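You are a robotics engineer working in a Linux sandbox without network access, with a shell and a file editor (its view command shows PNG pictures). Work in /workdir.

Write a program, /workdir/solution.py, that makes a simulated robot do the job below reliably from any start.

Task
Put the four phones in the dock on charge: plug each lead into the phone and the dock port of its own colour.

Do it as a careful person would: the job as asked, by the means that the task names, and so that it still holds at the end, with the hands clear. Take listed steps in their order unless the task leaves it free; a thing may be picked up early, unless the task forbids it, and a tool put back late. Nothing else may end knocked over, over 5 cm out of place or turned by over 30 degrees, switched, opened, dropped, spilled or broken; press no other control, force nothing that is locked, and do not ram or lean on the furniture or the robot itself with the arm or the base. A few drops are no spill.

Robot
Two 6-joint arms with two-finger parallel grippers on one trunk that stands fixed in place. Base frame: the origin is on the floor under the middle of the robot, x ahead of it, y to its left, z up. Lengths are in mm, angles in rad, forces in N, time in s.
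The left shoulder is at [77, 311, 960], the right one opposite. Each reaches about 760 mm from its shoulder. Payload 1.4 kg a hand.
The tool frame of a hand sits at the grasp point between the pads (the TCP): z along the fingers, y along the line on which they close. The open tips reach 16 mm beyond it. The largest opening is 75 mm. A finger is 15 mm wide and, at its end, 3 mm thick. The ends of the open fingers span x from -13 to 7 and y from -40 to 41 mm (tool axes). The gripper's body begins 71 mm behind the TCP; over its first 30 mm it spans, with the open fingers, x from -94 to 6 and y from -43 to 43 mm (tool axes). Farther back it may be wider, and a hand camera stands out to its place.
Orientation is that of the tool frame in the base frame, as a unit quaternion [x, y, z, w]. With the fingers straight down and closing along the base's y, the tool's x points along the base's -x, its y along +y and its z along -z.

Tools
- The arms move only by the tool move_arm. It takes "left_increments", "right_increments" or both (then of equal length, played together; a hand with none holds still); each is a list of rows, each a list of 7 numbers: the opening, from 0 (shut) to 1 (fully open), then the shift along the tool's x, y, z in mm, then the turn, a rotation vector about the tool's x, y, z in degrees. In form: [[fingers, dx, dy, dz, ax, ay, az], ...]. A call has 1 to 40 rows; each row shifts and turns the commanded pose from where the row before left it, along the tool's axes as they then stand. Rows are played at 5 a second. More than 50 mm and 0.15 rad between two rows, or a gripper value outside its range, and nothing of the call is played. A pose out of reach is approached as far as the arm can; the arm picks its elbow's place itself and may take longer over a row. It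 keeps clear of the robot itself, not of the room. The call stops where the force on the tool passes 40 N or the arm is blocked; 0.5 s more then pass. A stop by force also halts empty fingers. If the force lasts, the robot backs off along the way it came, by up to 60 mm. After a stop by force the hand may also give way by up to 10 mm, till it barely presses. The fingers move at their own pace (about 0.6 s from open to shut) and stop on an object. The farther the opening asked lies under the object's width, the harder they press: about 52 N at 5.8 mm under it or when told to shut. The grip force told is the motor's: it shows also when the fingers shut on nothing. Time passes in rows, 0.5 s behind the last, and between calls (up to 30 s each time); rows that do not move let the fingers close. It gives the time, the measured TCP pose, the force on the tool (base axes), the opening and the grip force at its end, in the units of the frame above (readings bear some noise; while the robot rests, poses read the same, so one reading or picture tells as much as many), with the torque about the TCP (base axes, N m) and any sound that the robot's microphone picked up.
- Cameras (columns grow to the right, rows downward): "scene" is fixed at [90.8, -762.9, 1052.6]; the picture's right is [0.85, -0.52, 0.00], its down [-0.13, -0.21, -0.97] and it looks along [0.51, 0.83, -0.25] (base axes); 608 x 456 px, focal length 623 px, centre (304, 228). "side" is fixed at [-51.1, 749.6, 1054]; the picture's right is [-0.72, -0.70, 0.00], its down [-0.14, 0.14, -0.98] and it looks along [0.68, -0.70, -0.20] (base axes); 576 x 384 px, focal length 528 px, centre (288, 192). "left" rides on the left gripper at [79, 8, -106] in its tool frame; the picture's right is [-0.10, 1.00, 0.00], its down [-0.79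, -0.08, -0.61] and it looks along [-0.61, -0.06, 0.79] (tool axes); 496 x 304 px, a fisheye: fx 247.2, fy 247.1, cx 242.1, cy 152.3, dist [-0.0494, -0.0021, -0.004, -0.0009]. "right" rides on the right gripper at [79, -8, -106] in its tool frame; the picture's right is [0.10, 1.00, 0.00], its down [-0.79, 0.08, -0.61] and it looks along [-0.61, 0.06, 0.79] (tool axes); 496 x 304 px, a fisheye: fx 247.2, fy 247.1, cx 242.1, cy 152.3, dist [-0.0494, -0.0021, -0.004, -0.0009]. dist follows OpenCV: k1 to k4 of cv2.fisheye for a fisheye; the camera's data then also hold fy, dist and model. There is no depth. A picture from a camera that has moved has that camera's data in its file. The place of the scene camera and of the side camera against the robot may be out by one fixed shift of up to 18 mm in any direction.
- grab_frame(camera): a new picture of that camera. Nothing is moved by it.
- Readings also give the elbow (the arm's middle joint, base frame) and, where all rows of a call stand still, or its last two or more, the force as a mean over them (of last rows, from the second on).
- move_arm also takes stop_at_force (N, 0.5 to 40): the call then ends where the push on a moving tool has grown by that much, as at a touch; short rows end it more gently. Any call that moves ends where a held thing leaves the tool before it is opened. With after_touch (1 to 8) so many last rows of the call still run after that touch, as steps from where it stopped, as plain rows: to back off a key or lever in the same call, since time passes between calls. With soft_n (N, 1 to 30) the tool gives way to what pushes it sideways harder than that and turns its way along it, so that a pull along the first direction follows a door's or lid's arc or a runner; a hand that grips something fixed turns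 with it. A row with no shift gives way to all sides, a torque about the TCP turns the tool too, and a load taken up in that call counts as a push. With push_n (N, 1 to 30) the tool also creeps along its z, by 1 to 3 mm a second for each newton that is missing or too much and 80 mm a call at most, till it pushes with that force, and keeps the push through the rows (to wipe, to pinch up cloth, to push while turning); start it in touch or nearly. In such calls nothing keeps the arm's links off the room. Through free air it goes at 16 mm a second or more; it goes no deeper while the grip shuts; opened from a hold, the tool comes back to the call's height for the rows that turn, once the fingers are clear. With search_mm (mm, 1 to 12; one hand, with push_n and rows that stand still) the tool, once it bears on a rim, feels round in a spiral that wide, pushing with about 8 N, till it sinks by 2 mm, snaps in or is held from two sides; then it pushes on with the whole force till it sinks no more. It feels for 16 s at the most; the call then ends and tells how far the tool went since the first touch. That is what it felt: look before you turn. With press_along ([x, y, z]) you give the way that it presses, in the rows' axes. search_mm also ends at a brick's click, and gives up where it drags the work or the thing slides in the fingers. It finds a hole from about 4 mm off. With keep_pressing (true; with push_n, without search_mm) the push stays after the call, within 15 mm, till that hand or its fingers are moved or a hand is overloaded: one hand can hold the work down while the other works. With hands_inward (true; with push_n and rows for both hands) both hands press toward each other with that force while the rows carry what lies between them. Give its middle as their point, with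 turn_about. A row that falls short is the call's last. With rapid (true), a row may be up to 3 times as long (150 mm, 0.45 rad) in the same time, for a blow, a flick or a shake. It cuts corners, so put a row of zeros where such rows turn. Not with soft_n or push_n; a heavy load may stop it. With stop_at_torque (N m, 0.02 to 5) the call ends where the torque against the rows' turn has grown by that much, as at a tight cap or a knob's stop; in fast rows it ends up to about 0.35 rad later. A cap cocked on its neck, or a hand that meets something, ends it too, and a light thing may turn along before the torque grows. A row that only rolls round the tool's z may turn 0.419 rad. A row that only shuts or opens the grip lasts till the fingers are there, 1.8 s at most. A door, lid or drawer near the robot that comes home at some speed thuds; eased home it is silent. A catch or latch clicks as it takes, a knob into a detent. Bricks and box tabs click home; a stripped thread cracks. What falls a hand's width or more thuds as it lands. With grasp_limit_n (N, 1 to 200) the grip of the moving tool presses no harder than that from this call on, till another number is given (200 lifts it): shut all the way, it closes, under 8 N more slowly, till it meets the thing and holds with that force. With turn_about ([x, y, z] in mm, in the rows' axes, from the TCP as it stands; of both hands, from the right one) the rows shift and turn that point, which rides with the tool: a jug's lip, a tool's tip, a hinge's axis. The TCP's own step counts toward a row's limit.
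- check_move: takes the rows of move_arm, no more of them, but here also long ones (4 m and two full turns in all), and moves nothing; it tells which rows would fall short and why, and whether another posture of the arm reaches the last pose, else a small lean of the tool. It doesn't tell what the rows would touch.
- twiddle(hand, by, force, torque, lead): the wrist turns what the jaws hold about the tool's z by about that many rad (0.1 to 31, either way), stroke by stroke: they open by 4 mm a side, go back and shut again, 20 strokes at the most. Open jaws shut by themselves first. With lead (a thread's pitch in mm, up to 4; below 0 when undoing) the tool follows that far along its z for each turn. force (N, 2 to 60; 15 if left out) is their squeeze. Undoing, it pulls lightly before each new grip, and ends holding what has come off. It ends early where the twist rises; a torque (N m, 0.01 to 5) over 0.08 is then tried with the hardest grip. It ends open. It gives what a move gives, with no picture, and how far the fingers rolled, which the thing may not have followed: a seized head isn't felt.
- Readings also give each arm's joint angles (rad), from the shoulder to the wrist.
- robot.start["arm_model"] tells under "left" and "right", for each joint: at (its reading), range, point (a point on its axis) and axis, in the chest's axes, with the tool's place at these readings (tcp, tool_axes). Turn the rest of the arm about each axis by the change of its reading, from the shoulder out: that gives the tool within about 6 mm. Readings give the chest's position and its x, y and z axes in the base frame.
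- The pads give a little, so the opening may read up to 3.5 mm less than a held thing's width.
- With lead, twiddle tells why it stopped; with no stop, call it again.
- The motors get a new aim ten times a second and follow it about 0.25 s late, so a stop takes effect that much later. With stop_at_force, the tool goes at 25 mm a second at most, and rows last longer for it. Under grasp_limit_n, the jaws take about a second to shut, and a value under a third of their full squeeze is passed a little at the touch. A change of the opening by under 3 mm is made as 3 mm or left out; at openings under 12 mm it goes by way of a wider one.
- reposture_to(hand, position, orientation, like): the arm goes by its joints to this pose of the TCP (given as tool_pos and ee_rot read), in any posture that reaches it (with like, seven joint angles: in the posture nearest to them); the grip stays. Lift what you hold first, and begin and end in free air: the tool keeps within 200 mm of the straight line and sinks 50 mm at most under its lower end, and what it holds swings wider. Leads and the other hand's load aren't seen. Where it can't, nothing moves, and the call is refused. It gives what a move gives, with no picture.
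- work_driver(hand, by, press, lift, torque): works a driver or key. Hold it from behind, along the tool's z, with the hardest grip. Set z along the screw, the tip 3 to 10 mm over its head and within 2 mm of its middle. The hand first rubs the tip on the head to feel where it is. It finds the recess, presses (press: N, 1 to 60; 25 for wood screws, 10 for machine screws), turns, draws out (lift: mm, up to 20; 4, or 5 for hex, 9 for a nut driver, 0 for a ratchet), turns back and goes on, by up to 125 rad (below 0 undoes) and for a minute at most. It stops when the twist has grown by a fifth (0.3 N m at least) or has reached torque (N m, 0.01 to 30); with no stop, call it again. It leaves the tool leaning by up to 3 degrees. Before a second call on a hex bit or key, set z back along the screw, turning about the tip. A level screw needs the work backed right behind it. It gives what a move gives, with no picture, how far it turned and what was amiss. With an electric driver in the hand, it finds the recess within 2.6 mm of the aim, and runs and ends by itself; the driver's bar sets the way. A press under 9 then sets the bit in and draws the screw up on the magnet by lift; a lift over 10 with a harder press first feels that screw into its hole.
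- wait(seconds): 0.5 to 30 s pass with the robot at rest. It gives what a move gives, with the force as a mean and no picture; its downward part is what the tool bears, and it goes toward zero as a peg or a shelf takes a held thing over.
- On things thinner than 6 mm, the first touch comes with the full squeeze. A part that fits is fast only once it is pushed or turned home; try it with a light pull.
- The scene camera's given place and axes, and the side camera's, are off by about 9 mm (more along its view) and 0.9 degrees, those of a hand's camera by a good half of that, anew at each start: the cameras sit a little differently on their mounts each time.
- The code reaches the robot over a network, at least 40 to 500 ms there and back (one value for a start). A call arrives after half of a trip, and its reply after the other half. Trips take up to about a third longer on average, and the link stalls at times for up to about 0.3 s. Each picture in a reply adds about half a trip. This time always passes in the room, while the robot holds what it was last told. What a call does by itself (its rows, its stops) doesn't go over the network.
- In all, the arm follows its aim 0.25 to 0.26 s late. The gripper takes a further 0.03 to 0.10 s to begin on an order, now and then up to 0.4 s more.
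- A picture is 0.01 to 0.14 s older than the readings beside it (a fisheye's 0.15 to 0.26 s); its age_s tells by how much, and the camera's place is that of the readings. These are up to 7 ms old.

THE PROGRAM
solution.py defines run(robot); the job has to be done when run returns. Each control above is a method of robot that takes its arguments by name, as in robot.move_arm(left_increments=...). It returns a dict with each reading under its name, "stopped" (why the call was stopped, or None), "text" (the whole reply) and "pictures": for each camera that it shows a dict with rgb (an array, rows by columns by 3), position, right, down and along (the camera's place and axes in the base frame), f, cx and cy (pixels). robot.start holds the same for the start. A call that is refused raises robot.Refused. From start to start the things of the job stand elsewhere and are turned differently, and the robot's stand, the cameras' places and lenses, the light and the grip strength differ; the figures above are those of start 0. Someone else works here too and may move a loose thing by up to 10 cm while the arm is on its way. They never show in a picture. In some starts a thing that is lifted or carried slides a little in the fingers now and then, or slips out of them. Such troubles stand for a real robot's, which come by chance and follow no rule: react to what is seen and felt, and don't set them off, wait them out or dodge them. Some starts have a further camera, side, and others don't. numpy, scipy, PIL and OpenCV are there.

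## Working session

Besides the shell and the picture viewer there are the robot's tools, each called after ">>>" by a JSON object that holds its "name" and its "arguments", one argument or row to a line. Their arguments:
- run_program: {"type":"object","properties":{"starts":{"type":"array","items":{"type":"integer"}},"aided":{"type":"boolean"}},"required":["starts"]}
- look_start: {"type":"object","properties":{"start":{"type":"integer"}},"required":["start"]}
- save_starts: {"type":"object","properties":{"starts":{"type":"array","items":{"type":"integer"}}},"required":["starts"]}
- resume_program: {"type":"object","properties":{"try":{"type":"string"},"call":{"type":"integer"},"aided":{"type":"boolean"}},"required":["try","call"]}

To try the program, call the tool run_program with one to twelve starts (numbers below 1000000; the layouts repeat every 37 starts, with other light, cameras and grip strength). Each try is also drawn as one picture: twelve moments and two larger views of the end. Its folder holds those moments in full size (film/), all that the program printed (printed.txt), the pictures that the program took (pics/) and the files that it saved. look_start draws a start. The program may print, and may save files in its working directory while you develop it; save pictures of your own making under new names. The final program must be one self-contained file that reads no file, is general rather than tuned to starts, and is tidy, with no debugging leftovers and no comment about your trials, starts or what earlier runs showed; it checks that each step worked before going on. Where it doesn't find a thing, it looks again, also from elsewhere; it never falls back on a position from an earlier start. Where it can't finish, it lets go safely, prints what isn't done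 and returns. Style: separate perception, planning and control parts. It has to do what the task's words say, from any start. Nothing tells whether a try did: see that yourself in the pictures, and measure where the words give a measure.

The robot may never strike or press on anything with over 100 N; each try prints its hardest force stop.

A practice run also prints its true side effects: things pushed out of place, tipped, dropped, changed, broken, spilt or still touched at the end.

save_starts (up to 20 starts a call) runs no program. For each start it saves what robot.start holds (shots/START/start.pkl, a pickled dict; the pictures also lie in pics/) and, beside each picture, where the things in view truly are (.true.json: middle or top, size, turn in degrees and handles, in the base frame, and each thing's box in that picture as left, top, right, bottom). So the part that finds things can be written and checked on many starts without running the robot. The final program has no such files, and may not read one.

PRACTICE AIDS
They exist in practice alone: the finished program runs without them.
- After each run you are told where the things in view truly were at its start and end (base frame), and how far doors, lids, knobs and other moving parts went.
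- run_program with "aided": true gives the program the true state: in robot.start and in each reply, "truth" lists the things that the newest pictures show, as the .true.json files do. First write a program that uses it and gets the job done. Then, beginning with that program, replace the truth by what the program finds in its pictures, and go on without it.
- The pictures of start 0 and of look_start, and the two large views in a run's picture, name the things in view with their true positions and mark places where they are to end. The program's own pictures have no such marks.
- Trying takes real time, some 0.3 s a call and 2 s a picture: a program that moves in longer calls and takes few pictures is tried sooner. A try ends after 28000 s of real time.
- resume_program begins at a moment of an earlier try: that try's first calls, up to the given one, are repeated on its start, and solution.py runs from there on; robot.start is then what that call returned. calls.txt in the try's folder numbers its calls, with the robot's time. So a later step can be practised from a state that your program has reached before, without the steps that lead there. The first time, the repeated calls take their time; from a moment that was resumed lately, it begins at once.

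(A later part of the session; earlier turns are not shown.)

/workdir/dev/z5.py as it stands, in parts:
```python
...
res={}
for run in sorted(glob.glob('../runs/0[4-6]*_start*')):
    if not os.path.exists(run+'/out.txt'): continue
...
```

```bash
cd /workdir; cat dev/harness.py; cat dev/stub_main.py; cat dev/sum.sh dev/lay.sh dev/res.sh dev/build.sh; cat dev/ed.py; ls; ls runs 2>/dev/null | tail -40
```

```text
"""dev only: wraps the robot and the program's steps to log them"""
import sys,pickle,time,traceback,functools
sys.path.insert(0,'/workdir/dev')
import core
from core import *
np.set_printoptions(precision=1,suppress=True,linewidth=220)
OUT=[None]; SPY=[None]; KEEP=[True]
def P(*a):
    if OUT[0] is None: OUT[0]=open('out.txt','w')
    print(*a,file=OUT[0],flush=True)
class Spy:
    def __init__(s,robot):
        s.robot=robot; s.start=robot.start; s.Refused=robot.Refused; s.n=0; s.T={}; s.last=robot.start; s.upd(robot.start); s.t0=time.time(); s.pics=0; SPY[0]=s
    def upd(s,r):
        for t in r.get('truth',[]): s.T[t['name']]=t
    def __getattr__(s,name):
        f=getattr(s.robot,name)
        def g(**k):
            r=f(**k); s.n+=1; s.upd(r)
            if 'left_tool_pos' in r: s.last=r
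            if r.get('stopped') or 'out of reach' in r['text'] and name=='move_arm': P('   !!',s.n,r.get('stopped'),[l for l in r['text'].split('\n') if 'reach' in l])
            if name=='check_move' and 'fall short' in r['text']: P('      check',s.n,r['text'][:160].replace('\n',' '))
            if True:
                for l in r['text'].split('\n'):
                    if 'sound' in l or 'heard' in l: P('      ',s.n,l[:120])
            return r
        return g
    def show(s,name):
        t=s.T.get(name); d=s.T.get('charging dock')
        if not t or not d: return None
        D=level(*d['centre'][:2],720,d['yaw']+90)@level(-72,0,0)
        return carry(invert(D),t['centre']).round(0),round((t.get('yaw',0)-d['yaw']+180)%360-180),t.get('tilt')
def dump(name,obj):
    pickle.dump(obj,open(name+'.pkl','wb'))
def keep(arm,picture,tag,**more):
    dump('%03d_%s'%(arm.robot.n,tag),dict(data=picture.data,hand=arm.hand,mount=arm.mount,width=arm.width,read=arm.read,angles=arm.angles,truth=dict(arm.robot.T),dock=arm.calibration.dock,paints=arm.dock.paints,occupied=[(s,h.name) for s,h in arm.dock.occupied],load=arm.load,doubt=arm.calibration.doubt(arm.angles),**more))
_init=Picture.__init__
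def init(self,data): _init(self,data); self.data=data
Picture.__init__=init
def pose6(T): return np.r_[T[:3,3],Rotation.from_matrix(T[:3,:3]).as_euler('ZYX',degrees=True)]
def hand6(H): return np.r_[H[:3,3],Rotation.from_matrix(H[:3,:3]@np.diag([-1,1,-1])).as_euler('ZYX',degrees=True)]
def freeze(name,job,**more):
    arms=[job.left,job.right]; r=arms[0].robot
    for a in arms: a.robot=None
    tried,job.tried=job.tried,[]
    dump(name,dict(job=job,n=r.n,**more))
    job.tried=tried
    for a in arms: a.robot=r
    P('frozen',name,'at call',r.n)
def thaw(path,spy):
    d=pickle.load(open(path,'rb')); j=d['job']
    for a in (j.left,j.right): a.robot=spy; a.adrift=getattr(a,'adrift',False); a.posture=spy.start[a.side+'_joint angles']
    j.plugged,j.dock.occupied,j.dock.latched=({(s,WIDE if sh==WIDE else SLIM) for s,sh in S} for S in (j.plugged,j.dock.occupied,j.dock.latched))
    if not hasattr(j,'takers'): j.takers={(s,h):j.own_arm(s) for s in range(4) for h in (WIDE,SLIM)}
    j.takers={(s,WIDE if h==WIDE else SLIM):a for (s,h),a in j.takers.items()}
    j.tried=[]; j.combs=0; j.dock.popped=False
    spy.n=d['n']; return d
def wrap(owner,name,after=None,before=None):
    if not hasattr(owner,name): return
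    f=getattr(owner,name)
    @functools.wraps(f)
    def g(*a,**k):
        if before: before(*a,**k)
        try: r=f(*a,**k)
        except Trouble as e:
            if not getattr(e,'told',0): P(SPY[0].n,'TROUBLE in',name,e); e.told=1
            raise
        if after: after(r,*a,**k)
        return r
    setattr(owner,name,g)
N=lambda:SPY[0].n
def lead_truth(paint): return {sh.name:SPY[0].show(f'{sh.name} {COLOURS[paint]} plug') for sh in (WIDE,SLIM)}
CTX={}
def instrument():
    look=Arm.look
    def look2(a,*x,**k):
        H=a.hand; p=look(a,*x,**k); CTX['jump']=untwist(invert(H)@a.hand)
        if KEEP[0]: keep(a,p,a.side,sighted=a.sighting is not None)
        CTX['sight']=a.sighting and (a.sighting.inliers,round(float(a.sighting.share),2))
        if np.abs(CTX['jump']).max()>4 or a.sighting is None: P('     look',N(),a.side,hand6(a.hand).round(0),CTX['jump'],CTX['sight'])
        return p
    Arm.look=look2
    fp=core.fit_plug
    def fp2(*a,**k):
        r=fp(*a,**k); CTX.setdefault('fits',[]).append(r); return r
    core.fit_plug=fp2
    def clear(*a,**k): CTX['fits']=[]
    def shares(): s=[round(float(f.share),2) for f,_ in CTX['fits']]; return s if len(s)<5 else (s[0],max(s))
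    wrap(core,'locate_dock',lambda r,a:P(N(),'located',a.side,a.calibration.state[:10],untwist(invert(a.given_mount)@a.mount)[:3]))
    wrap(core,'find_plugs',lambda r,p,c,b,paint,sh:P('  ',N(),'plugs',COLOURS[paint],[(l.shape.name,pose6(l.pose)[:4].round(0),round(float(l.quality),2),round(l.distance)) for l in r]))
    def told(r,nm,pl,f):
        if r is None or r.way: P('  ',N(),'plan',nm,pl.shape.name,'fussy' if f else '',*([None] if r is None else [hand6(r.hand).round(0),r.opening,hand6(r.way[-1]).round(0)]))
        else: P('  ',N(),'grip',hand6(r.hand).round(0),r.opening)
    wrap(core,'plan_grip',lambda r,a,pl,o,f:told(r,'grip',pl,f))
    wrap(core,'plan_shift',lambda r,a,t,pl,o,f:told(r,'shift',pl,f))
    wrap(core,'plan_draw',lambda r,a,t,pl,o,f,k:told(r,k,pl,f))
    wrap(core,'plan_comb',lambda r,a,s,h:P('  ',N(),'plan comb',r and [hand6(w).round(0) for w in r]))
    wrap(core,'rake',lambda r,a,w:P(N(),'raked',hand6(a.hand),a.force))
    def tk(r,j):
        t=''.join(a.side[0] for a in j.takers.values())
        if t!=CTX.get('tk'): P(N(),'takers',t)
        CTX['tk']=t
    wrap(Job,'share_out_ports',tk)
    wrap(BenchMap,'lies_over',lambda r,b,pl,p:r and P('  ',N(),'lies over',COLOURS[pl.paint],pl.shape.name))
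    wrap(core,'plan_lift',lambda r,a,pl:told(r,'lift',pl,False))
    wrap(core,'run_under_dock',lambda r,p:P(N(),'under dock',np.array(r)))
    wrap(core,'lift_dock',lambda r,a,d:P(N(),'lifted dock',round(d),*([SPY[0].T['charging dock']['centre']] if SPY[0].T else [])))
    wrap(Job,'take_lead_off',None,lambda j,*a:freeze('job%03d'%N(),j))
    wrap(core,'plan_room',lambda r,*a:P(N(),'room',r))
    wrap(core,'push_dock',lambda r,a,*d:P(N(),'pushed dock',*([SPY[0].T['charging dock']['centre']] if SPY[0].T else [])))
    wrap(core,'touch_bench',lambda r,a,h:P('  ',N(),'touch',hand6(a.hand),'aim',hand6(h)[:2],a.force))
    wrap(core,'pick_up',lambda r,a,g:P(N(),'picked',g.plug.shape.name,'w',a.width,untwist(invert(flat(g.plug.pose,g.plug.shape.height/2))@g.hand@r)[[0,2,4]],shares()),clear)
    def tipinfo(a,shape,held,aim): return pose6(invert(aim)@a.hand@held@level(shape.tip,0,0))
    def tr(a,shape,aim):
        slot=int(np.argmin([abs(port_pose(k,shape)[1,3]-aim[1,3]) for k in range(4)]))
        return [SPY[0].show(f'{shape.name} {COLOURS[a.dock.paints[slot]]} plug')] if SPY[0].T else []
    wrap(core,'find_held_plug',lambda r,p,m,shape,paint,held:P('  ',N(),'in hand',None if r is None else untwist(invert(held)@r)[[0,2,4]],*([SPY[0].show(f'{shape.name} {COLOURS[paint]} plug')] if SPY[0].T else [])))
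    wrap(core,'plan_carry',lambda r,a,shape,held,*x:P('  ',N(),'carry',[pose6(h@held)[:3].round(0) for h in r]))
    wrap(core,'hold_dock',lambda r,a,y:P(N(),'hold',hand6(a.hand),a.force))
    wrap(core,'line_up',lambda r,a,shape,held,aim:P('  ',N(),'lined up',tipinfo(a,shape,held,aim),CTX['sight'],a.force,*tr(a,shape,aim)))
    def prepush(a,shape,held,aim,pu): CTX['push']=(shape,held,aim)
    def pushed(r,a,shape,held,aim,pu): CTX['push']=None; P('  ',N(),'pushed',r,a.force,*tr(a,shape,aim))
    wrap(core,'push_in',pushed,prepush)
    def looked(r,a,*x,**k):
        if CTX.get('push'):
            shape,held,aim=CTX['push']; P('      ',N(),'tip',tipinfo(a,shape,held,aim),'F',a.force,*tr(a,shape,aim))
    wrap(Arm,'look',looked)
    for n in ('insert','examine_plug','grasp_in_port','check_hold','sight_dock','close_on'): wrap(core,n)
    wrap(core,'put_down',lambda r,a,way:P(N(),'put down',hand6(way[-1])))
    wrap(core,'pinch_cord',lambda r,a,g:P(N(),'pinched',a.width))
    def settled(r,a,*x,**k):
        if CTX.get('push'):
            shape,held,aim=CTX['push']; P('      ',N(),'tip~',tipinfo(a,shape,held,aim)[:3],'F',a.force)
    wrap(Arm,'settle',settled)
    wrap(core,'find_seated_plug',lambda r,p,c,shape,paint,port:P(N(),'seated',shape.name,COLOURS[paint],r and round(r,1),shares(),*([lead_truth(paint)] if SPY[0].T else [])),clear)
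    wrap(Job,'approach_lead'); wrap(Job,'recover',None,lambda j:(P('-- recover'),CTX.update(push=None)))
    wrap(Job,'connect',None,lambda j,slot,*a,**k:j.loose(slot) and (P('== connect',slot,'t',round(time.time()-SPY[0].t0)),freeze('job%03d'%N(),j)))
    wrap(Job,'advance',None,lambda j,*a,**k:freeze('job%03d'%N(),j))
    wrap(Job,'finish',lambda r,j:P('FINISHED',len(j.plugged),'calls',N(),'clock',SPY[0].last['clock']))
import sys; sys.path.insert(0,'/workdir/dev')
from harness import *
def run(robot):
    robot=Spy(robot); instrument()
    try: core.run(robot)
    except Exception: P(traceback.format_exc())
    P('time',time.time()-robot.t0)
#!/bin/bash
# sum.sh PREFIX: one line a run
for d in /workdir/runs/$1*; do f=$d/out.txt; [ -f $f ] || continue
echo "$(basename $d) $(grep FINISHED $f | cut -c1-60) picks $(grep -c '^[0-9]* picked' $f) shifts $(grep -c 'put down' $f) pushF $(grep -c 'pushed False' $f) $(grep -c Traceback $f | sed 's/^0$//')"
grep "TROUBLE" $f | sed 's/TROUBLE in //' | cut -c1-90 | head -${N:-8} | sed 's/^/      /'; done
#!/bin/bash
for d in /workdir/runs/$1*; do echo == $(basename $d); grep -E "carry|seated|TROUBLE|under dock|pushed dock|lifted|plan (shift|pull|hook|lift|comb)|FINI|Trace" $d/out.txt | grep -v "None$" | sed -E "s/array\(//g; s/\)//g; s/\. +/ /g; s/\.,/,/g; s/\.\]/]/g; s/ +/ /g; s/\[ /[/g; s/'//g" | awk '/carry/{n=gsub(/\[ ?-?[0-9]/,"&"); c=$1" carry "n" "$3$4$5; next} /seated/{k=$3$4; if(k in s) next; s[k]=1; if($4 in t){print c, $3,$4,$5; next}; t[$4]=1; sub(/\([0-9., ]*\{/,""); print c, $0; next} {print}' | cut -c1-130; done
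#!/bin/bash
# res.sh RUN CALL "python statement on job": write a solution.py that goes on from a frozen job
cat > /workdir/solution.py <<X
import sys; sys.path.insert(0,'/workdir/dev')
from harness import *
def run(robot):
    robot=Spy(robot); instrument()
    job=thaw('/workdir/runs/$1/job%03d.pkl'%$2,robot)['job']
    try:
        $3
    except Exception: P(traceback.format_exc())
    P('time',time.time()-robot.t0)
X
#!/bin/bash
cd /workdir; cat src/[a-z]_*.py > dev/core.py
def sub(path, old, new, count=1):
    path='/workdir/'+path
    s=open(path).read()
    assert old in s, (path, old)
    open(path,'w').write(s.replace(old,new,count))
def between(path, a, b, new):
    path='/workdir/'+path
    s=open(path).read(); i=s.index(a); j=s.index(b,i) if b else len(s)
    open(path,'w').write(s[:i]+new+s[j:])
bak
dev
pics
runs
shots
solution.py
src
start0
v
065_start81
065_start82
065_start83
065_start84
065_start85
066_start74
066_start75
066_start76
066_start78
067_start66
067_start75
067_start76
067_start78
068_start111
068_start112
068_start113
068_start114
068_start115
068_start116
068_start117
068_start118
068_start119
068_start120
068_start121
068_start122
069_start120
070_start120
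070_start123
070_start124
070_start125
070_start126
070_start127
070_start128
070_start129
070_start130
070_start131
070_start132
070_start133
071_start131
072_start131
```

```bash
cd /workdir/dev; cat z5.py; cat z3.py; cat dbg.py; grep -H "under dock" ../runs/06[4-9]*/out.txt ../runs/07*/out.txt | sed 's/..\/runs\///' | awk '{print}' | grep -v inf | cut -c1-100 | awk -F'[][]' '{split($2,a," "); if (a[1]>-12) print}'
```

```text
from dbg import *
import re,os
def traced(plugs):
    pts=[s[:3,3] for p in plugs for s in p.bench.follow_cord(p.paint,p.pose,p.shape)]
    return max(((DOCK_HALF_WIDTH - abs(y), x) for x, y, _ in pts if -3 < x < DOCK_DEPTH+3), default=(-99, 0))
res={}
for run in sorted(glob.glob('../runs/0[4-6]*_start*')):
    if not os.path.exists(run+'/out.txt'): continue
    k=int(run.split('start')[1].split('_')[0])%37
    for i,m in enumerate(re.finditer(r'^(\d+) under dock',open(run+'/out.txt').read(),re.M)):
        f=glob.glob(run+'/%03d_*t.pkl'%int(m[1]))
        if not f: continue
        side='left' if 'left' in f[0] else 'right'
        p,d=kept(f[0]); cam=d['hand']@d['mount']
        b=BenchMap(p,cam,DOCK_BOXES,cam[:3,3]+140*X_AXIS,260)
        ps=find_plugs(p,cam,b,1 if side=='left' else 2,(WIDE,SLIM))
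        a,t=run_under_dock(ps),traced(ps)
        if max(a[0],t[0])>-16: res.setdefault((k,side),[]).append('%d: %.0f/%.0f@%.0f'%(len(ps),a[0],t[0],t[1]))
for k in sorted(res): print(k,res[k])
"""depth of each inner cord under the dock, by truth and template"""
from dbg import *
import re
L=np.arange(26,153,2.); B=np.interp(L,(60,120,140,152),(0,6,4,-10))
for k in range(37):
    T={}
    for f in glob.glob(f'../shots/{k}/pics/*.true.json'):
        for t in json.load(open(f))['things']: T[t['name']]=t
    for run in sorted(glob.glob('../runs/0[3-6]*_start*')):
        if int(run.split('start')[1])%37==k and (len([n for n in T if 'plug' in n and 'lamp' not in n])<8 or 'charging dock' not in T):
            for f in sorted(glob.glob(run+'/0[0-4]*_*t.pkl'))[-1:]:
                for n,t in pickle.load(open(f,'rb'))['truth'].items(): T.setdefault(n,t)
    if 'charging dock' not in T: print(k,'no dock'); continue
    D=true_dock(T); out=[]
    for c in COLOURS:
        s=1 if c in('yellow','purple') else -1
        best=(-99,0); old=-99
        for sh,o in ((WIDE,1),(SLIM,-1)):
            t=T.get(f'{sh.name} {c} plug')
            if not t: continue
            P=invert(D)@true_plug(t,sh)
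            pts=carry(P,np.c_[-L,o*B,0*L]); p0=carry(P,np.c_[-L,0*B,0*L])
            dep=np.minimum(185-np.abs(pts[:,1]),np.minimum(pts[:,0],144-pts[:,0]))
            i=dep.argmax(); best=max(best,(round(dep[i],1),round(pts[i,0]),round(185-abs(pts[i,1]))))
            old=max([old]+[185-abs(y) for x,y,_ in p0 if 0<x<144])
        if best[0]>-10: out.append(f'{c} {tuple(map(float,best))} old {old:.0f}')
    print(k,out) if out else None
import sys,pickle,json,glob,time
sys.path.insert(0,'/workdir/dev')
from core import *
np.set_printoptions(precision=2,suppress=True,linewidth=220)
def read_hand(r,h): return frame(Rotation.from_quat(r[h+'_ee_rot']).as_matrix(),r[h+'_tool_pos'])@frame(origin=TIP_CORNER)
def views(run):
    L=pickle.load(open(run+'/log.pkl','rb')); out=[]; TT={}
    for k,r in L:
        for t in r.get('truth',[]): TT.setdefault(t['name'],t)
        if k!='pic': last=r; continue
        for c,p in r['pictures'].items():
            if c in('left','right'): out.append((c,p,last))
    return L[0][1],TT,out
def true_dock(TT):
    t=TT['charging dock']; return level(*t['centre'][:2],720,t['yaw']+90)@level(-72,0,0)
def true_plug(t,shape): return level(*t['centre'][:2],720+shape.height/2,t['yaw']+90)@level((45 if shape is WIDE else 40)/2-shape.tip,0,0)
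def canvas(pic,k,gamma=.7): return cv2.resize((255*(pic.rgb/255)**gamma).astype(np.uint8),None,fx=k,fy=k,interpolation=cv2.INTER_CUBIC)[...,::-1].copy()
def dots(im,uv,k,col=(255,255,255),r=12):
    for u in uv:
        if np.abs(u).max()<2000: cv2.circle(im,tuple(np.int32(((u+.5)*k-.5)*16)),r,col,-1,cv2.LINE_AA,4)
def grid(ims,cols):
    H=max(i.shape[0] for i in ims);W=max(i.shape[1] for i in ims)
    ims=[cv2.copyMakeBorder(i,0,H-i.shape[0],0,W-i.shape[1],0) for i in ims]
    while len(ims)%cols: ims.append(ims[0]*0)
    return np.vstack([np.hstack(ims[i:i+cols]) for i in range(0,len(ims),cols)])
def load_pic(path):
    d=json.load(open(path[:-4]+'.json')); d['rgb']=cv2.imread(path)[...,::-1].copy(); return Picture(d)
def kept(path):
    d=pickle.load(open(path,'rb')); p=Picture(d['data']); p.hide_fingers(invert(d['mount']),d['width']); return p,d
def zoom(pic,centre,half,k,marks=(),gamma=.5):
    x0,y0=int(centre[0]-half[0]),int(centre[1]-half[1])
    im=cv2.warpAffine((255*(pic.rgb/255)**gamma).astype(np.uint8),np.array([[k,0,-k*x0+(k-1)/2],[0,k,-k*y0+(k-1)/2]],float),(2*half[0]*k,2*half[1]*k),flags=cv2.INTER_CUBIC)[...,::-1].copy()
    for uv,col in marks: dots(im,np.asarray(uv)-(x0,y0),k,col,20)
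    return im
def plug_marks(pic,pose,shape,paint,masked=False):
    o=plug_outline(shape,paint,invert(pose)[:3,3]); f,a,g,s=find_edges(pic,pose,o,3,masked,True)
    return [(pic.project(carry(pose,o.points)),(255,255,255)),(f[g],(0,255,0))]
064_start52/out.txt:56 under dock [12.  90.8]
064_start88/out.txt:59 under dock [  2.7 140.7]
066_start75/out.txt:56 under dock [-7.8  0.4]
067_start75/out.txt:56 under dock [-4.2  2.4]
068_start112/out.txt:56 under dock [4.4 1.9]
068_start118/out.txt:56 under dock [ -9.2 135.5]
070_start125/out.txt:59 under dock [  6.7 143.8]
070_start126/out.txt:56 under dock [37.2 65. ]
070_start127/out.txt:48 under dock [-5.8 16.2]
070_start132/out.txt:59 under dock [  4.2 113.8]
070_start133/out.txt:48 under dock [35.4 25.3]
```

```bash
cd /workdir; head -60 runs/070_start125/out.txt | cut -c1-200; ls runs/070_start125/pics | head -80 | tr '\n' ' '
```

```text
20 located left [350.8 150.  714.5  -1.2  -0.    0.1   0.8  -0.3   0.3  -1.4] [-2.5 -0.5  0.6]
     look 31 right [-17. -92. 155.  -1.  -3.  -1.] [-13.9   7.6  -4.2   1.1   2.    0.8] (282, 0.93)
40 located right [348.3 145.3 718.3  -2.4  -0.5   0.3   0.7   0.7  -1.1  -3. ] [-4.1  1.9  3.2]
frozen job042 at call 42
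   45 plugs yellow [('slim', array([ 88., 388.,   4.,  35.]), 0.8, 313), ('wide', array([ 65., 425.,   4.,  36.]), 0.74, 319)]
   48 plugs purple [('slim', array([154., 289.,   4.,   4.]), 0.91, 329), ('wide', array([150., 331.,   4.,   6.]), 0.94, 329)]
48 under dock [-89.3  39.2]
frozen job050 at call 50
   53 plugs orange [('slim', array([ 104., -323.,    4.,   23.]), 0.73, 305), ('wide', array([  84., -285.,    4.,   25.]), 0.78, 294)]
   56 plugs green [('slim', array([ 214., -213.,    4.,    6.]), 0.76, 374)]
   59 plugs green [('wide', array([ 209., -171.,    4.,    7.]), 0.89, 325), ('slim', array([ 213., -213.,    4.,    7.]), 0.89, 321)]
59 under dock [  6.7 143.8]
   !! 92 stopped in row 4 (right hand): the held thing left the tool; the commanded pose is now the measured one []
93 TROUBLE in lift_dock the right arm was held up
-- recover
     look 103 left [-33.  99. 151.  -6.  -4.  -0.] [ 2.7 -0.1 -0.4  0.8  0.9  5.5] (236, 0.77)
     look 108 right [ 140. -153.   79.   90.  -10.    0.] [0. 0. 0. 0. 0. 0.] None
     look 113 right [ 143. -175.   62.   90.  -10.   -0.] [0. 0. 0. 0. 0. 0.] None
124 TROUBLE in lift_dock the fingers missed the dock's wall
-- recover
     look 132 left [-32. 100. 150.  -3.  -4.  -0.] [ 2.   0.5 -0.3  0.6  0.5  4.2] (249, 0.78)
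     look 137 right [ 120. -167.   78.   86.   -9.    2.] [15.3 20.8 -0.  -1.2  0.4  3.8] (61, 0.77)
     look 141 right [ 136. -176.   62.   89.  -10.   -1.] [-1.1  6.6 -0.6  1.4 -0.1  1.4] (36, 0.88)
153 TROUBLE in lift_dock the fingers missed the dock's wall
-- recover
      check 165 left hand would fall short: row 2 (row 2: the arm would meet the robot's body; short by 56.0 mm and 0.0 rad; no clear posture reaches the last pose from here; i
      check 167 left hand would fall short: row 2 (row 2: the arm would meet the robot's body; short by 57.0 mm and 0.0 rad; no clear posture reaches the last pose from here; i
      check 169 right hand would fall short: row 2 (row 2: the arm would meet the robot's body; short by 50.0 mm and 0.0 rad; no clear posture reaches the last pose from here; 
179 room 10
     look 182 left [-32.  -1.  74.  -2. -31.  -1.] [12.  -0.6 -5.8  2.4 -0.6  3.2] (238, 0.71)
200 pushed dock [449.0, 156.0, 748.0]
     look 209 left [-37.  94. 147.   1.  -4.   0.] [ 6.9 -5.6  2.8 -0.4  0.4 -1. ] (253, 0.75)
218 located left [371.7 152.3 714.8   5.3  -0.1   0.2   0.9  -0.2   0.2  -1.2] [-2.5 -0.5  0.6]
     look 229 right [-17. -99. 157.  -1.  -7.  -1.] [-13.8   0.4  -4.    1.6   1.2   1. ] (204, 0.62)
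238 located right [368.8 146.1 721.6   3.8  -0.5  -0.3   0.5   1.7  -1.2  -2.9] [-4.1  2.   3.2]
248 room 0
     look 283 left [-38.  92. 145.   1.  -5.   0.] [ 7.8 -6.6  3.2 -0.8 -0.3 -1.1] (299, 0.9)
292 located left [372.6 152.4 715.4   5.2   0.   -0.2   1.   -0.2   0.2  -1.2] [-2.4 -0.5  0.5]
     look 303 right [ -19. -102.  163.   -1.   -6.   -1.] [-12.6  -2.6 -10.3   1.5   1.6   1. ] (274, 0.84)
312 located right [370.7 143.1 721.5   4.1  -0.6  -0.1   0.6   1.2  -0.8  -3.5] [-4.1  1.9  3.2]
== connect 1 t 237
frozen job314 at call 314
314 takers llllrrrr
frozen job314 at call 314
   317 plugs purple [('slim', array([161., 269.,   4.,  -4.]), 0.85, 333), ('wide', array([162., 311.,   4.,   0.]), 0.93, 334)]
   318 grip [142. 270.   0.  -4. -30.   0.] 27.0
     look 320 left [142. 271.  29.  -3. -30.   0.] [0. 0. 0. 0. 0. 0.] None
   320 plugs purple [('slim', array([165., 268.,   4.,  -2.]), 0.91, 175), ('wide', array([167., 312.,   3.,  -1.]), 0.75, 179)]
   326 touch [142.8 268.2   1.4  -2.  -29.7   0.1] aim [143.2 268.9] [-0.8  0.3  7.9]
     look 327 left [143. 268.   1.  -2. -30.   0.] [0. 0. 0. 0. 0. 0.] None
328 picked slim w 11.8 [ 0.1 -0.9 -0.3] (0.91, 0.91)
   329 carry [array([163., 268., 130.]), array([  2., 221., 323.]), array([  3., 221., 297.]), array([-23., 162., 258.]), array([-32.,  97., 205.]), array([-39.,  48., 130.]), array([-21.,  41.,  72.]
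341 hold [  67.3 -166.9   49.    -0.2   -9.1   -0.7] [ 2.2  0.6 25. ]
   342 in hand [-0.2 -0.5  0. ] (array([-35.,  41.,  32.]), -1, 90)
   348 lined up [-2.   0.2 -0.3 -0.1  0.   0.2] (259, 0.92) [ 0.  -0.5 -1.5] (array([-23.,  41.,  51.]), -1, 90)
       350 tip~ [-0.9  0.6 -0.3] F [-2.7  0.   3.1]
       352 tip~ [-0.5  0.4 -0.3] F [-3.3 -0.5  4.1]
       354 tip [ 1.3  0.5  0.4 -0.1  0.4  0.1] F [-7.7  0.7  0.5] (array([-20.,  42.,  52.]), -1, 89)
       356 tip [ 2.1  0.3  0.1 -0.1  0.9  0. ] F [-11.3  -0.7  -2.2] (array([-19.,  42.,  51.]), -1, 89)
       358 tip [ 3.   0.1  0.6 -0.1  0.8  0.2] F [-12.8  -2.   -3.1] (array([-18.,  42.,  52.]), -1, 89)
000_left.json 000_left.png 000_right.json 000_right.png 000_scene.json 000_scene.png 000_side.json 000_side.png 006_left.json 006_left.png 010_left.json 010_left.png 013_left.json 013_left.png 017_left.json 017_left.png 020_left.json 020_left.png 024_left.json 024_left.png 030_right.json 030_right.png 033_right.json 033_right.png 037_right.json 037_right.png 040_right.json 040_right.png 044_right.json 044_right.png 047_right.json 047_right.png 053_left.json 053_left.png 057_left.json 057_left.png 063_right.json 063_right.png 066_right.json 066_right.png 070_right.json 070_right.png 074_right.json 074_right.png 077_right.json 077_right.png 1007_right.json 1007_right.png 1012_left.json 1012_left.png 1015_left.json 1015_left.png 1018_left.json 1018_left.png 1021_left.json 1021_left.png 1026_right.json 1026_right.png 1030_right.json 1030_right.png 1033_right.json 1033_right.png 1036_right.json 1036_right.png 123_left.json 123_left.png 129_right.json 129_right.png 135_right.json 135_right.png 157_left.json 157_left.png 163_right.json 163_right.png 167_right.json 167_right.png 190_left.json 190_left.png 212_left.json 212_left.png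 
```

```bash
cd /workdir; sed -n 1,5p runs/070_start125/calls.txt | cut -c1-250; grep -n "" runs/070_start125/calls.txt | sed -n 78,126p | cut -c1-220; cd dev; python3 ps.py 070_start125 a.png 4 1 74 167; cat ps.py
```

```text
1 0.2 s check_move
2 4.6 s move_arm
3 4.6 s check_move
4 9.8 s move_arm
5 9.9 s grab_frame
78:78 102.2 s move_arm
79:79 103.4 s move_arm
80:80 104.8 s move_arm
81:81 106.2 s move_arm
82:82 107.5 s move_arm
83:83 108.8 s move_arm
84:84 110.1 s move_arm
85:85 111.3 s move_arm
86:86 112.7 s move_arm
87:87 113.9 s move_arm
88:88 115.1 s move_arm
89:89 116.5 s move_arm
90:90 117.9 s move_arm
91:91 119.3 s move_arm
92:92 120.5 s move_arm
93:93 121.9 s move_arm
94:94 122.7 s reposture_to
95:95 126.5 s move_arm
96:96 126.6 s check_move
97:97 128.4 s move_arm
98:98 128.5 s check_move
99:99 133.7 s move_arm
100:100 134.5 s reposture_to
101:101 134.6 s check_move
102:102 137.6 s move_arm
103:103 137.7 s grab_frame
104:104 138.0 s check_move
105:105 141.0 s move_arm
106:106 141.1 s check_move
107:107 146.7 s move_arm
108:108 146.8 s grab_frame
109:109 149.9 s move_arm
110:110 150.8 s move_arm
111:111 151.9 s move_arm
112:112 153.1 s move_arm
113:113 153.1 s grab_frame
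114:114 155.0 s move_arm
115:115 156.1 s move_arm
116:116 157.1 s move_arm
117:117 158.1 s move_arm
118:118 159.1 s move_arm
119:119 160.3 s move_arm
120:120 161.5 s move_arm
121:121 162.7 s move_arm
122:122 163.9 s move_arm
123:123 165.3 s move_arm
124:124 166.7 s move_arm
125:125 168.2 s move_arm
126:126 168.3 s check_move
8
"""ps.py RUN out cols scale first last [side] [step]: sheet of a run's own pictures"""
import sys,glob,cv2,numpy as np,re
run,out,cols,k,a,b=sys.argv[1],sys.argv[2],int(sys.argv[3]),float(sys.argv[4]),int(sys.argv[5]),int(sys.argv[6])
side=sys.argv[7] if len(sys.argv)>7 else ''
step=int(sys.argv[8]) if len(sys.argv)>8 else 1
T={int(l.split()[0]):l.split()[1] for l in open(f'/workdir/runs/{run}/calls.txt') if l[0].isdigit()}
fs=sorted((int(f.split('/')[-1].split('_')[0]),f) for f in glob.glob(f'/workdir/runs/{run}/pics/*{side}.png'))
fs=[(n,f) for n,f in fs if a<=n<=b][::step]
ims=[]
for n,f in fs:
    im=cv2.resize(cv2.imread(f),(int(496*k),int(304*k)),interpolation=cv2.INTER_AREA if k<1 else cv2.INTER_CUBIC)
    cv2.putText(im,f"{n}{f.split('_')[-1][0]} {T.get(n-1,'')}",(3,14),0,.5,(0,0,255),2); ims.append(im)
while len(ims)%cols: ims.append(0*ims[0])
cv2.imwrite('/workdir/v/'+out,np.vstack([np.hstack(ims[i:i+cols]) for i in range(0,len(ims),cols)]))
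print(len(fs))
```

View /workdir/v/a.png

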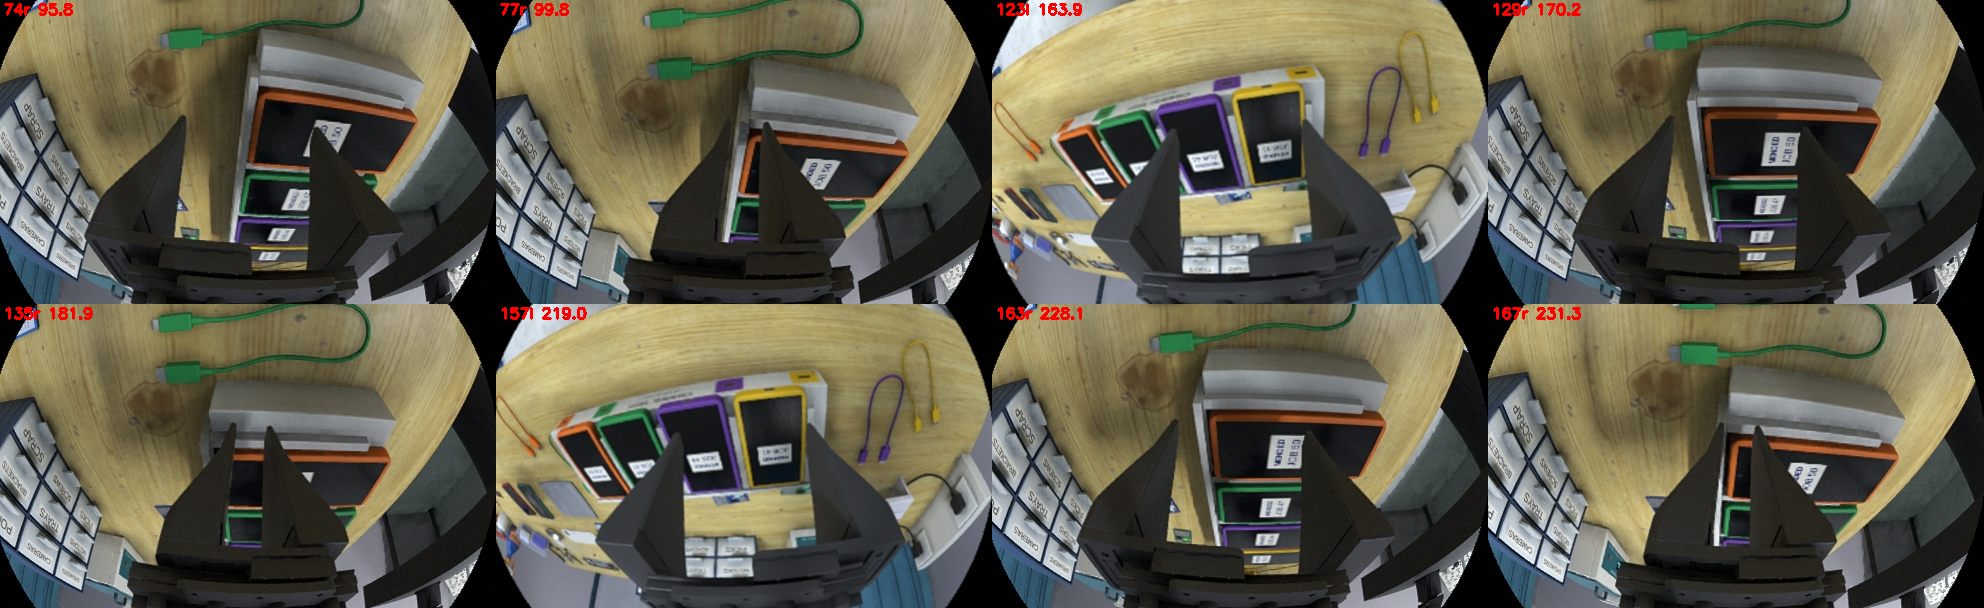

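```bash
cd /workdir/dev; cat > e1.py <<'X'
from dbg import *
import os
res={}
for run in sorted(glob.glob('../runs/06[0-8]_start*')):
    k=int(run.split('start')[1].split('_')[0])%37
    for f in glob.glob(run+'/[0-9]*_*t.pkl'):
        d=pickle.load(open(f,'rb'))
        H=d['hand']; 
        if d['angles'][2]<0.75 and H[2,3]<100:
            res.setdefault(k,[]).append((round(float(d['angles'][2]),2),f.split('_')[-1][0],tuple(int(v) for v in H[:3,3]),os.path.basename(run)))
for k in sorted(res):
    print(k,sorted(res[k])[:4])
X
python3 e1.py
```

```text
0 [(0.7, 'r', (225, -202, 27), '066_start74'), (0.71, 'r', (69, -164, 67), '066_start74'), (0.74, 'r', (68, -164, 68), '068_start111'), (0.75, 'r', (227, -202, 26), '068_start111')]
1 [(0.65, 'l', (68, 83, 74), '067_start75'), (0.7, 'r', (71, -197, 77), '068_start112'), (0.75, 'l', (70, 80, 71), '066_start75'), (0.75, 'l', (71, 82, 72), '066_start75')]
2 [(0.6, 'r', (71, -81, 70), '068_start113'), (0.62, 'r', (69, -82, 70), '067_start76'), (0.63, 'r', (68, -83, 69), '068_start113'), (0.64, 'r', (70, -80, 73), '066_start76')]
3 [(0.66, 'r', (71, -80, 73), '068_start114'), (0.69, 'r', (71, -82, 70), '068_start114')]
4 [(0.63, 'r', (69, 1, 71), '066_start78')]
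7 [(0.64, 'l', (68, 81, 67), '068_start118'), (0.65, 'l', (68, 81, 70), '068_start118')]
14 [(0.42, 'r', (142, -148, 78), '062_start88'), (0.43, 'r', (142, -153, 78), '060_start51'), (0.44, 'r', (143, -150, 79), '064_start88'), (0.73, 'r', (182, -176, 28), '062_start88')]
21 [(0.72, 'r', (70, -1, 69), '062_start95'), (0.73, 'r', (71, -83, 70), '062_start95')]
22 [(0.63, 'l', (72, 80, 70), '062_start96'), (0.64, 'l', (70, 79, 72), '062_start96'), (0.67, 'l', (68, 198, 72), '060_start59'), (0.73, 'l', (69, 196, 75), '062_start96')]
25 [(0.65, 'r', (-25, -82, 18), '062_start136'), (0.71, 'r', (-26, -82, 17), '062_start136'), (0.72, 'r', (-26, -82, 18), '062_start136')]
28 [(0.68, 'r', (71, -2, 69), '062_start102'), (0.72, 'r', (71, -83, 69), '062_start102'), (0.74, 'r', (70, -81, 69), '062_start102')]
29 [(0.68, 'r', (69, -1, 67), '067_start66')]
```

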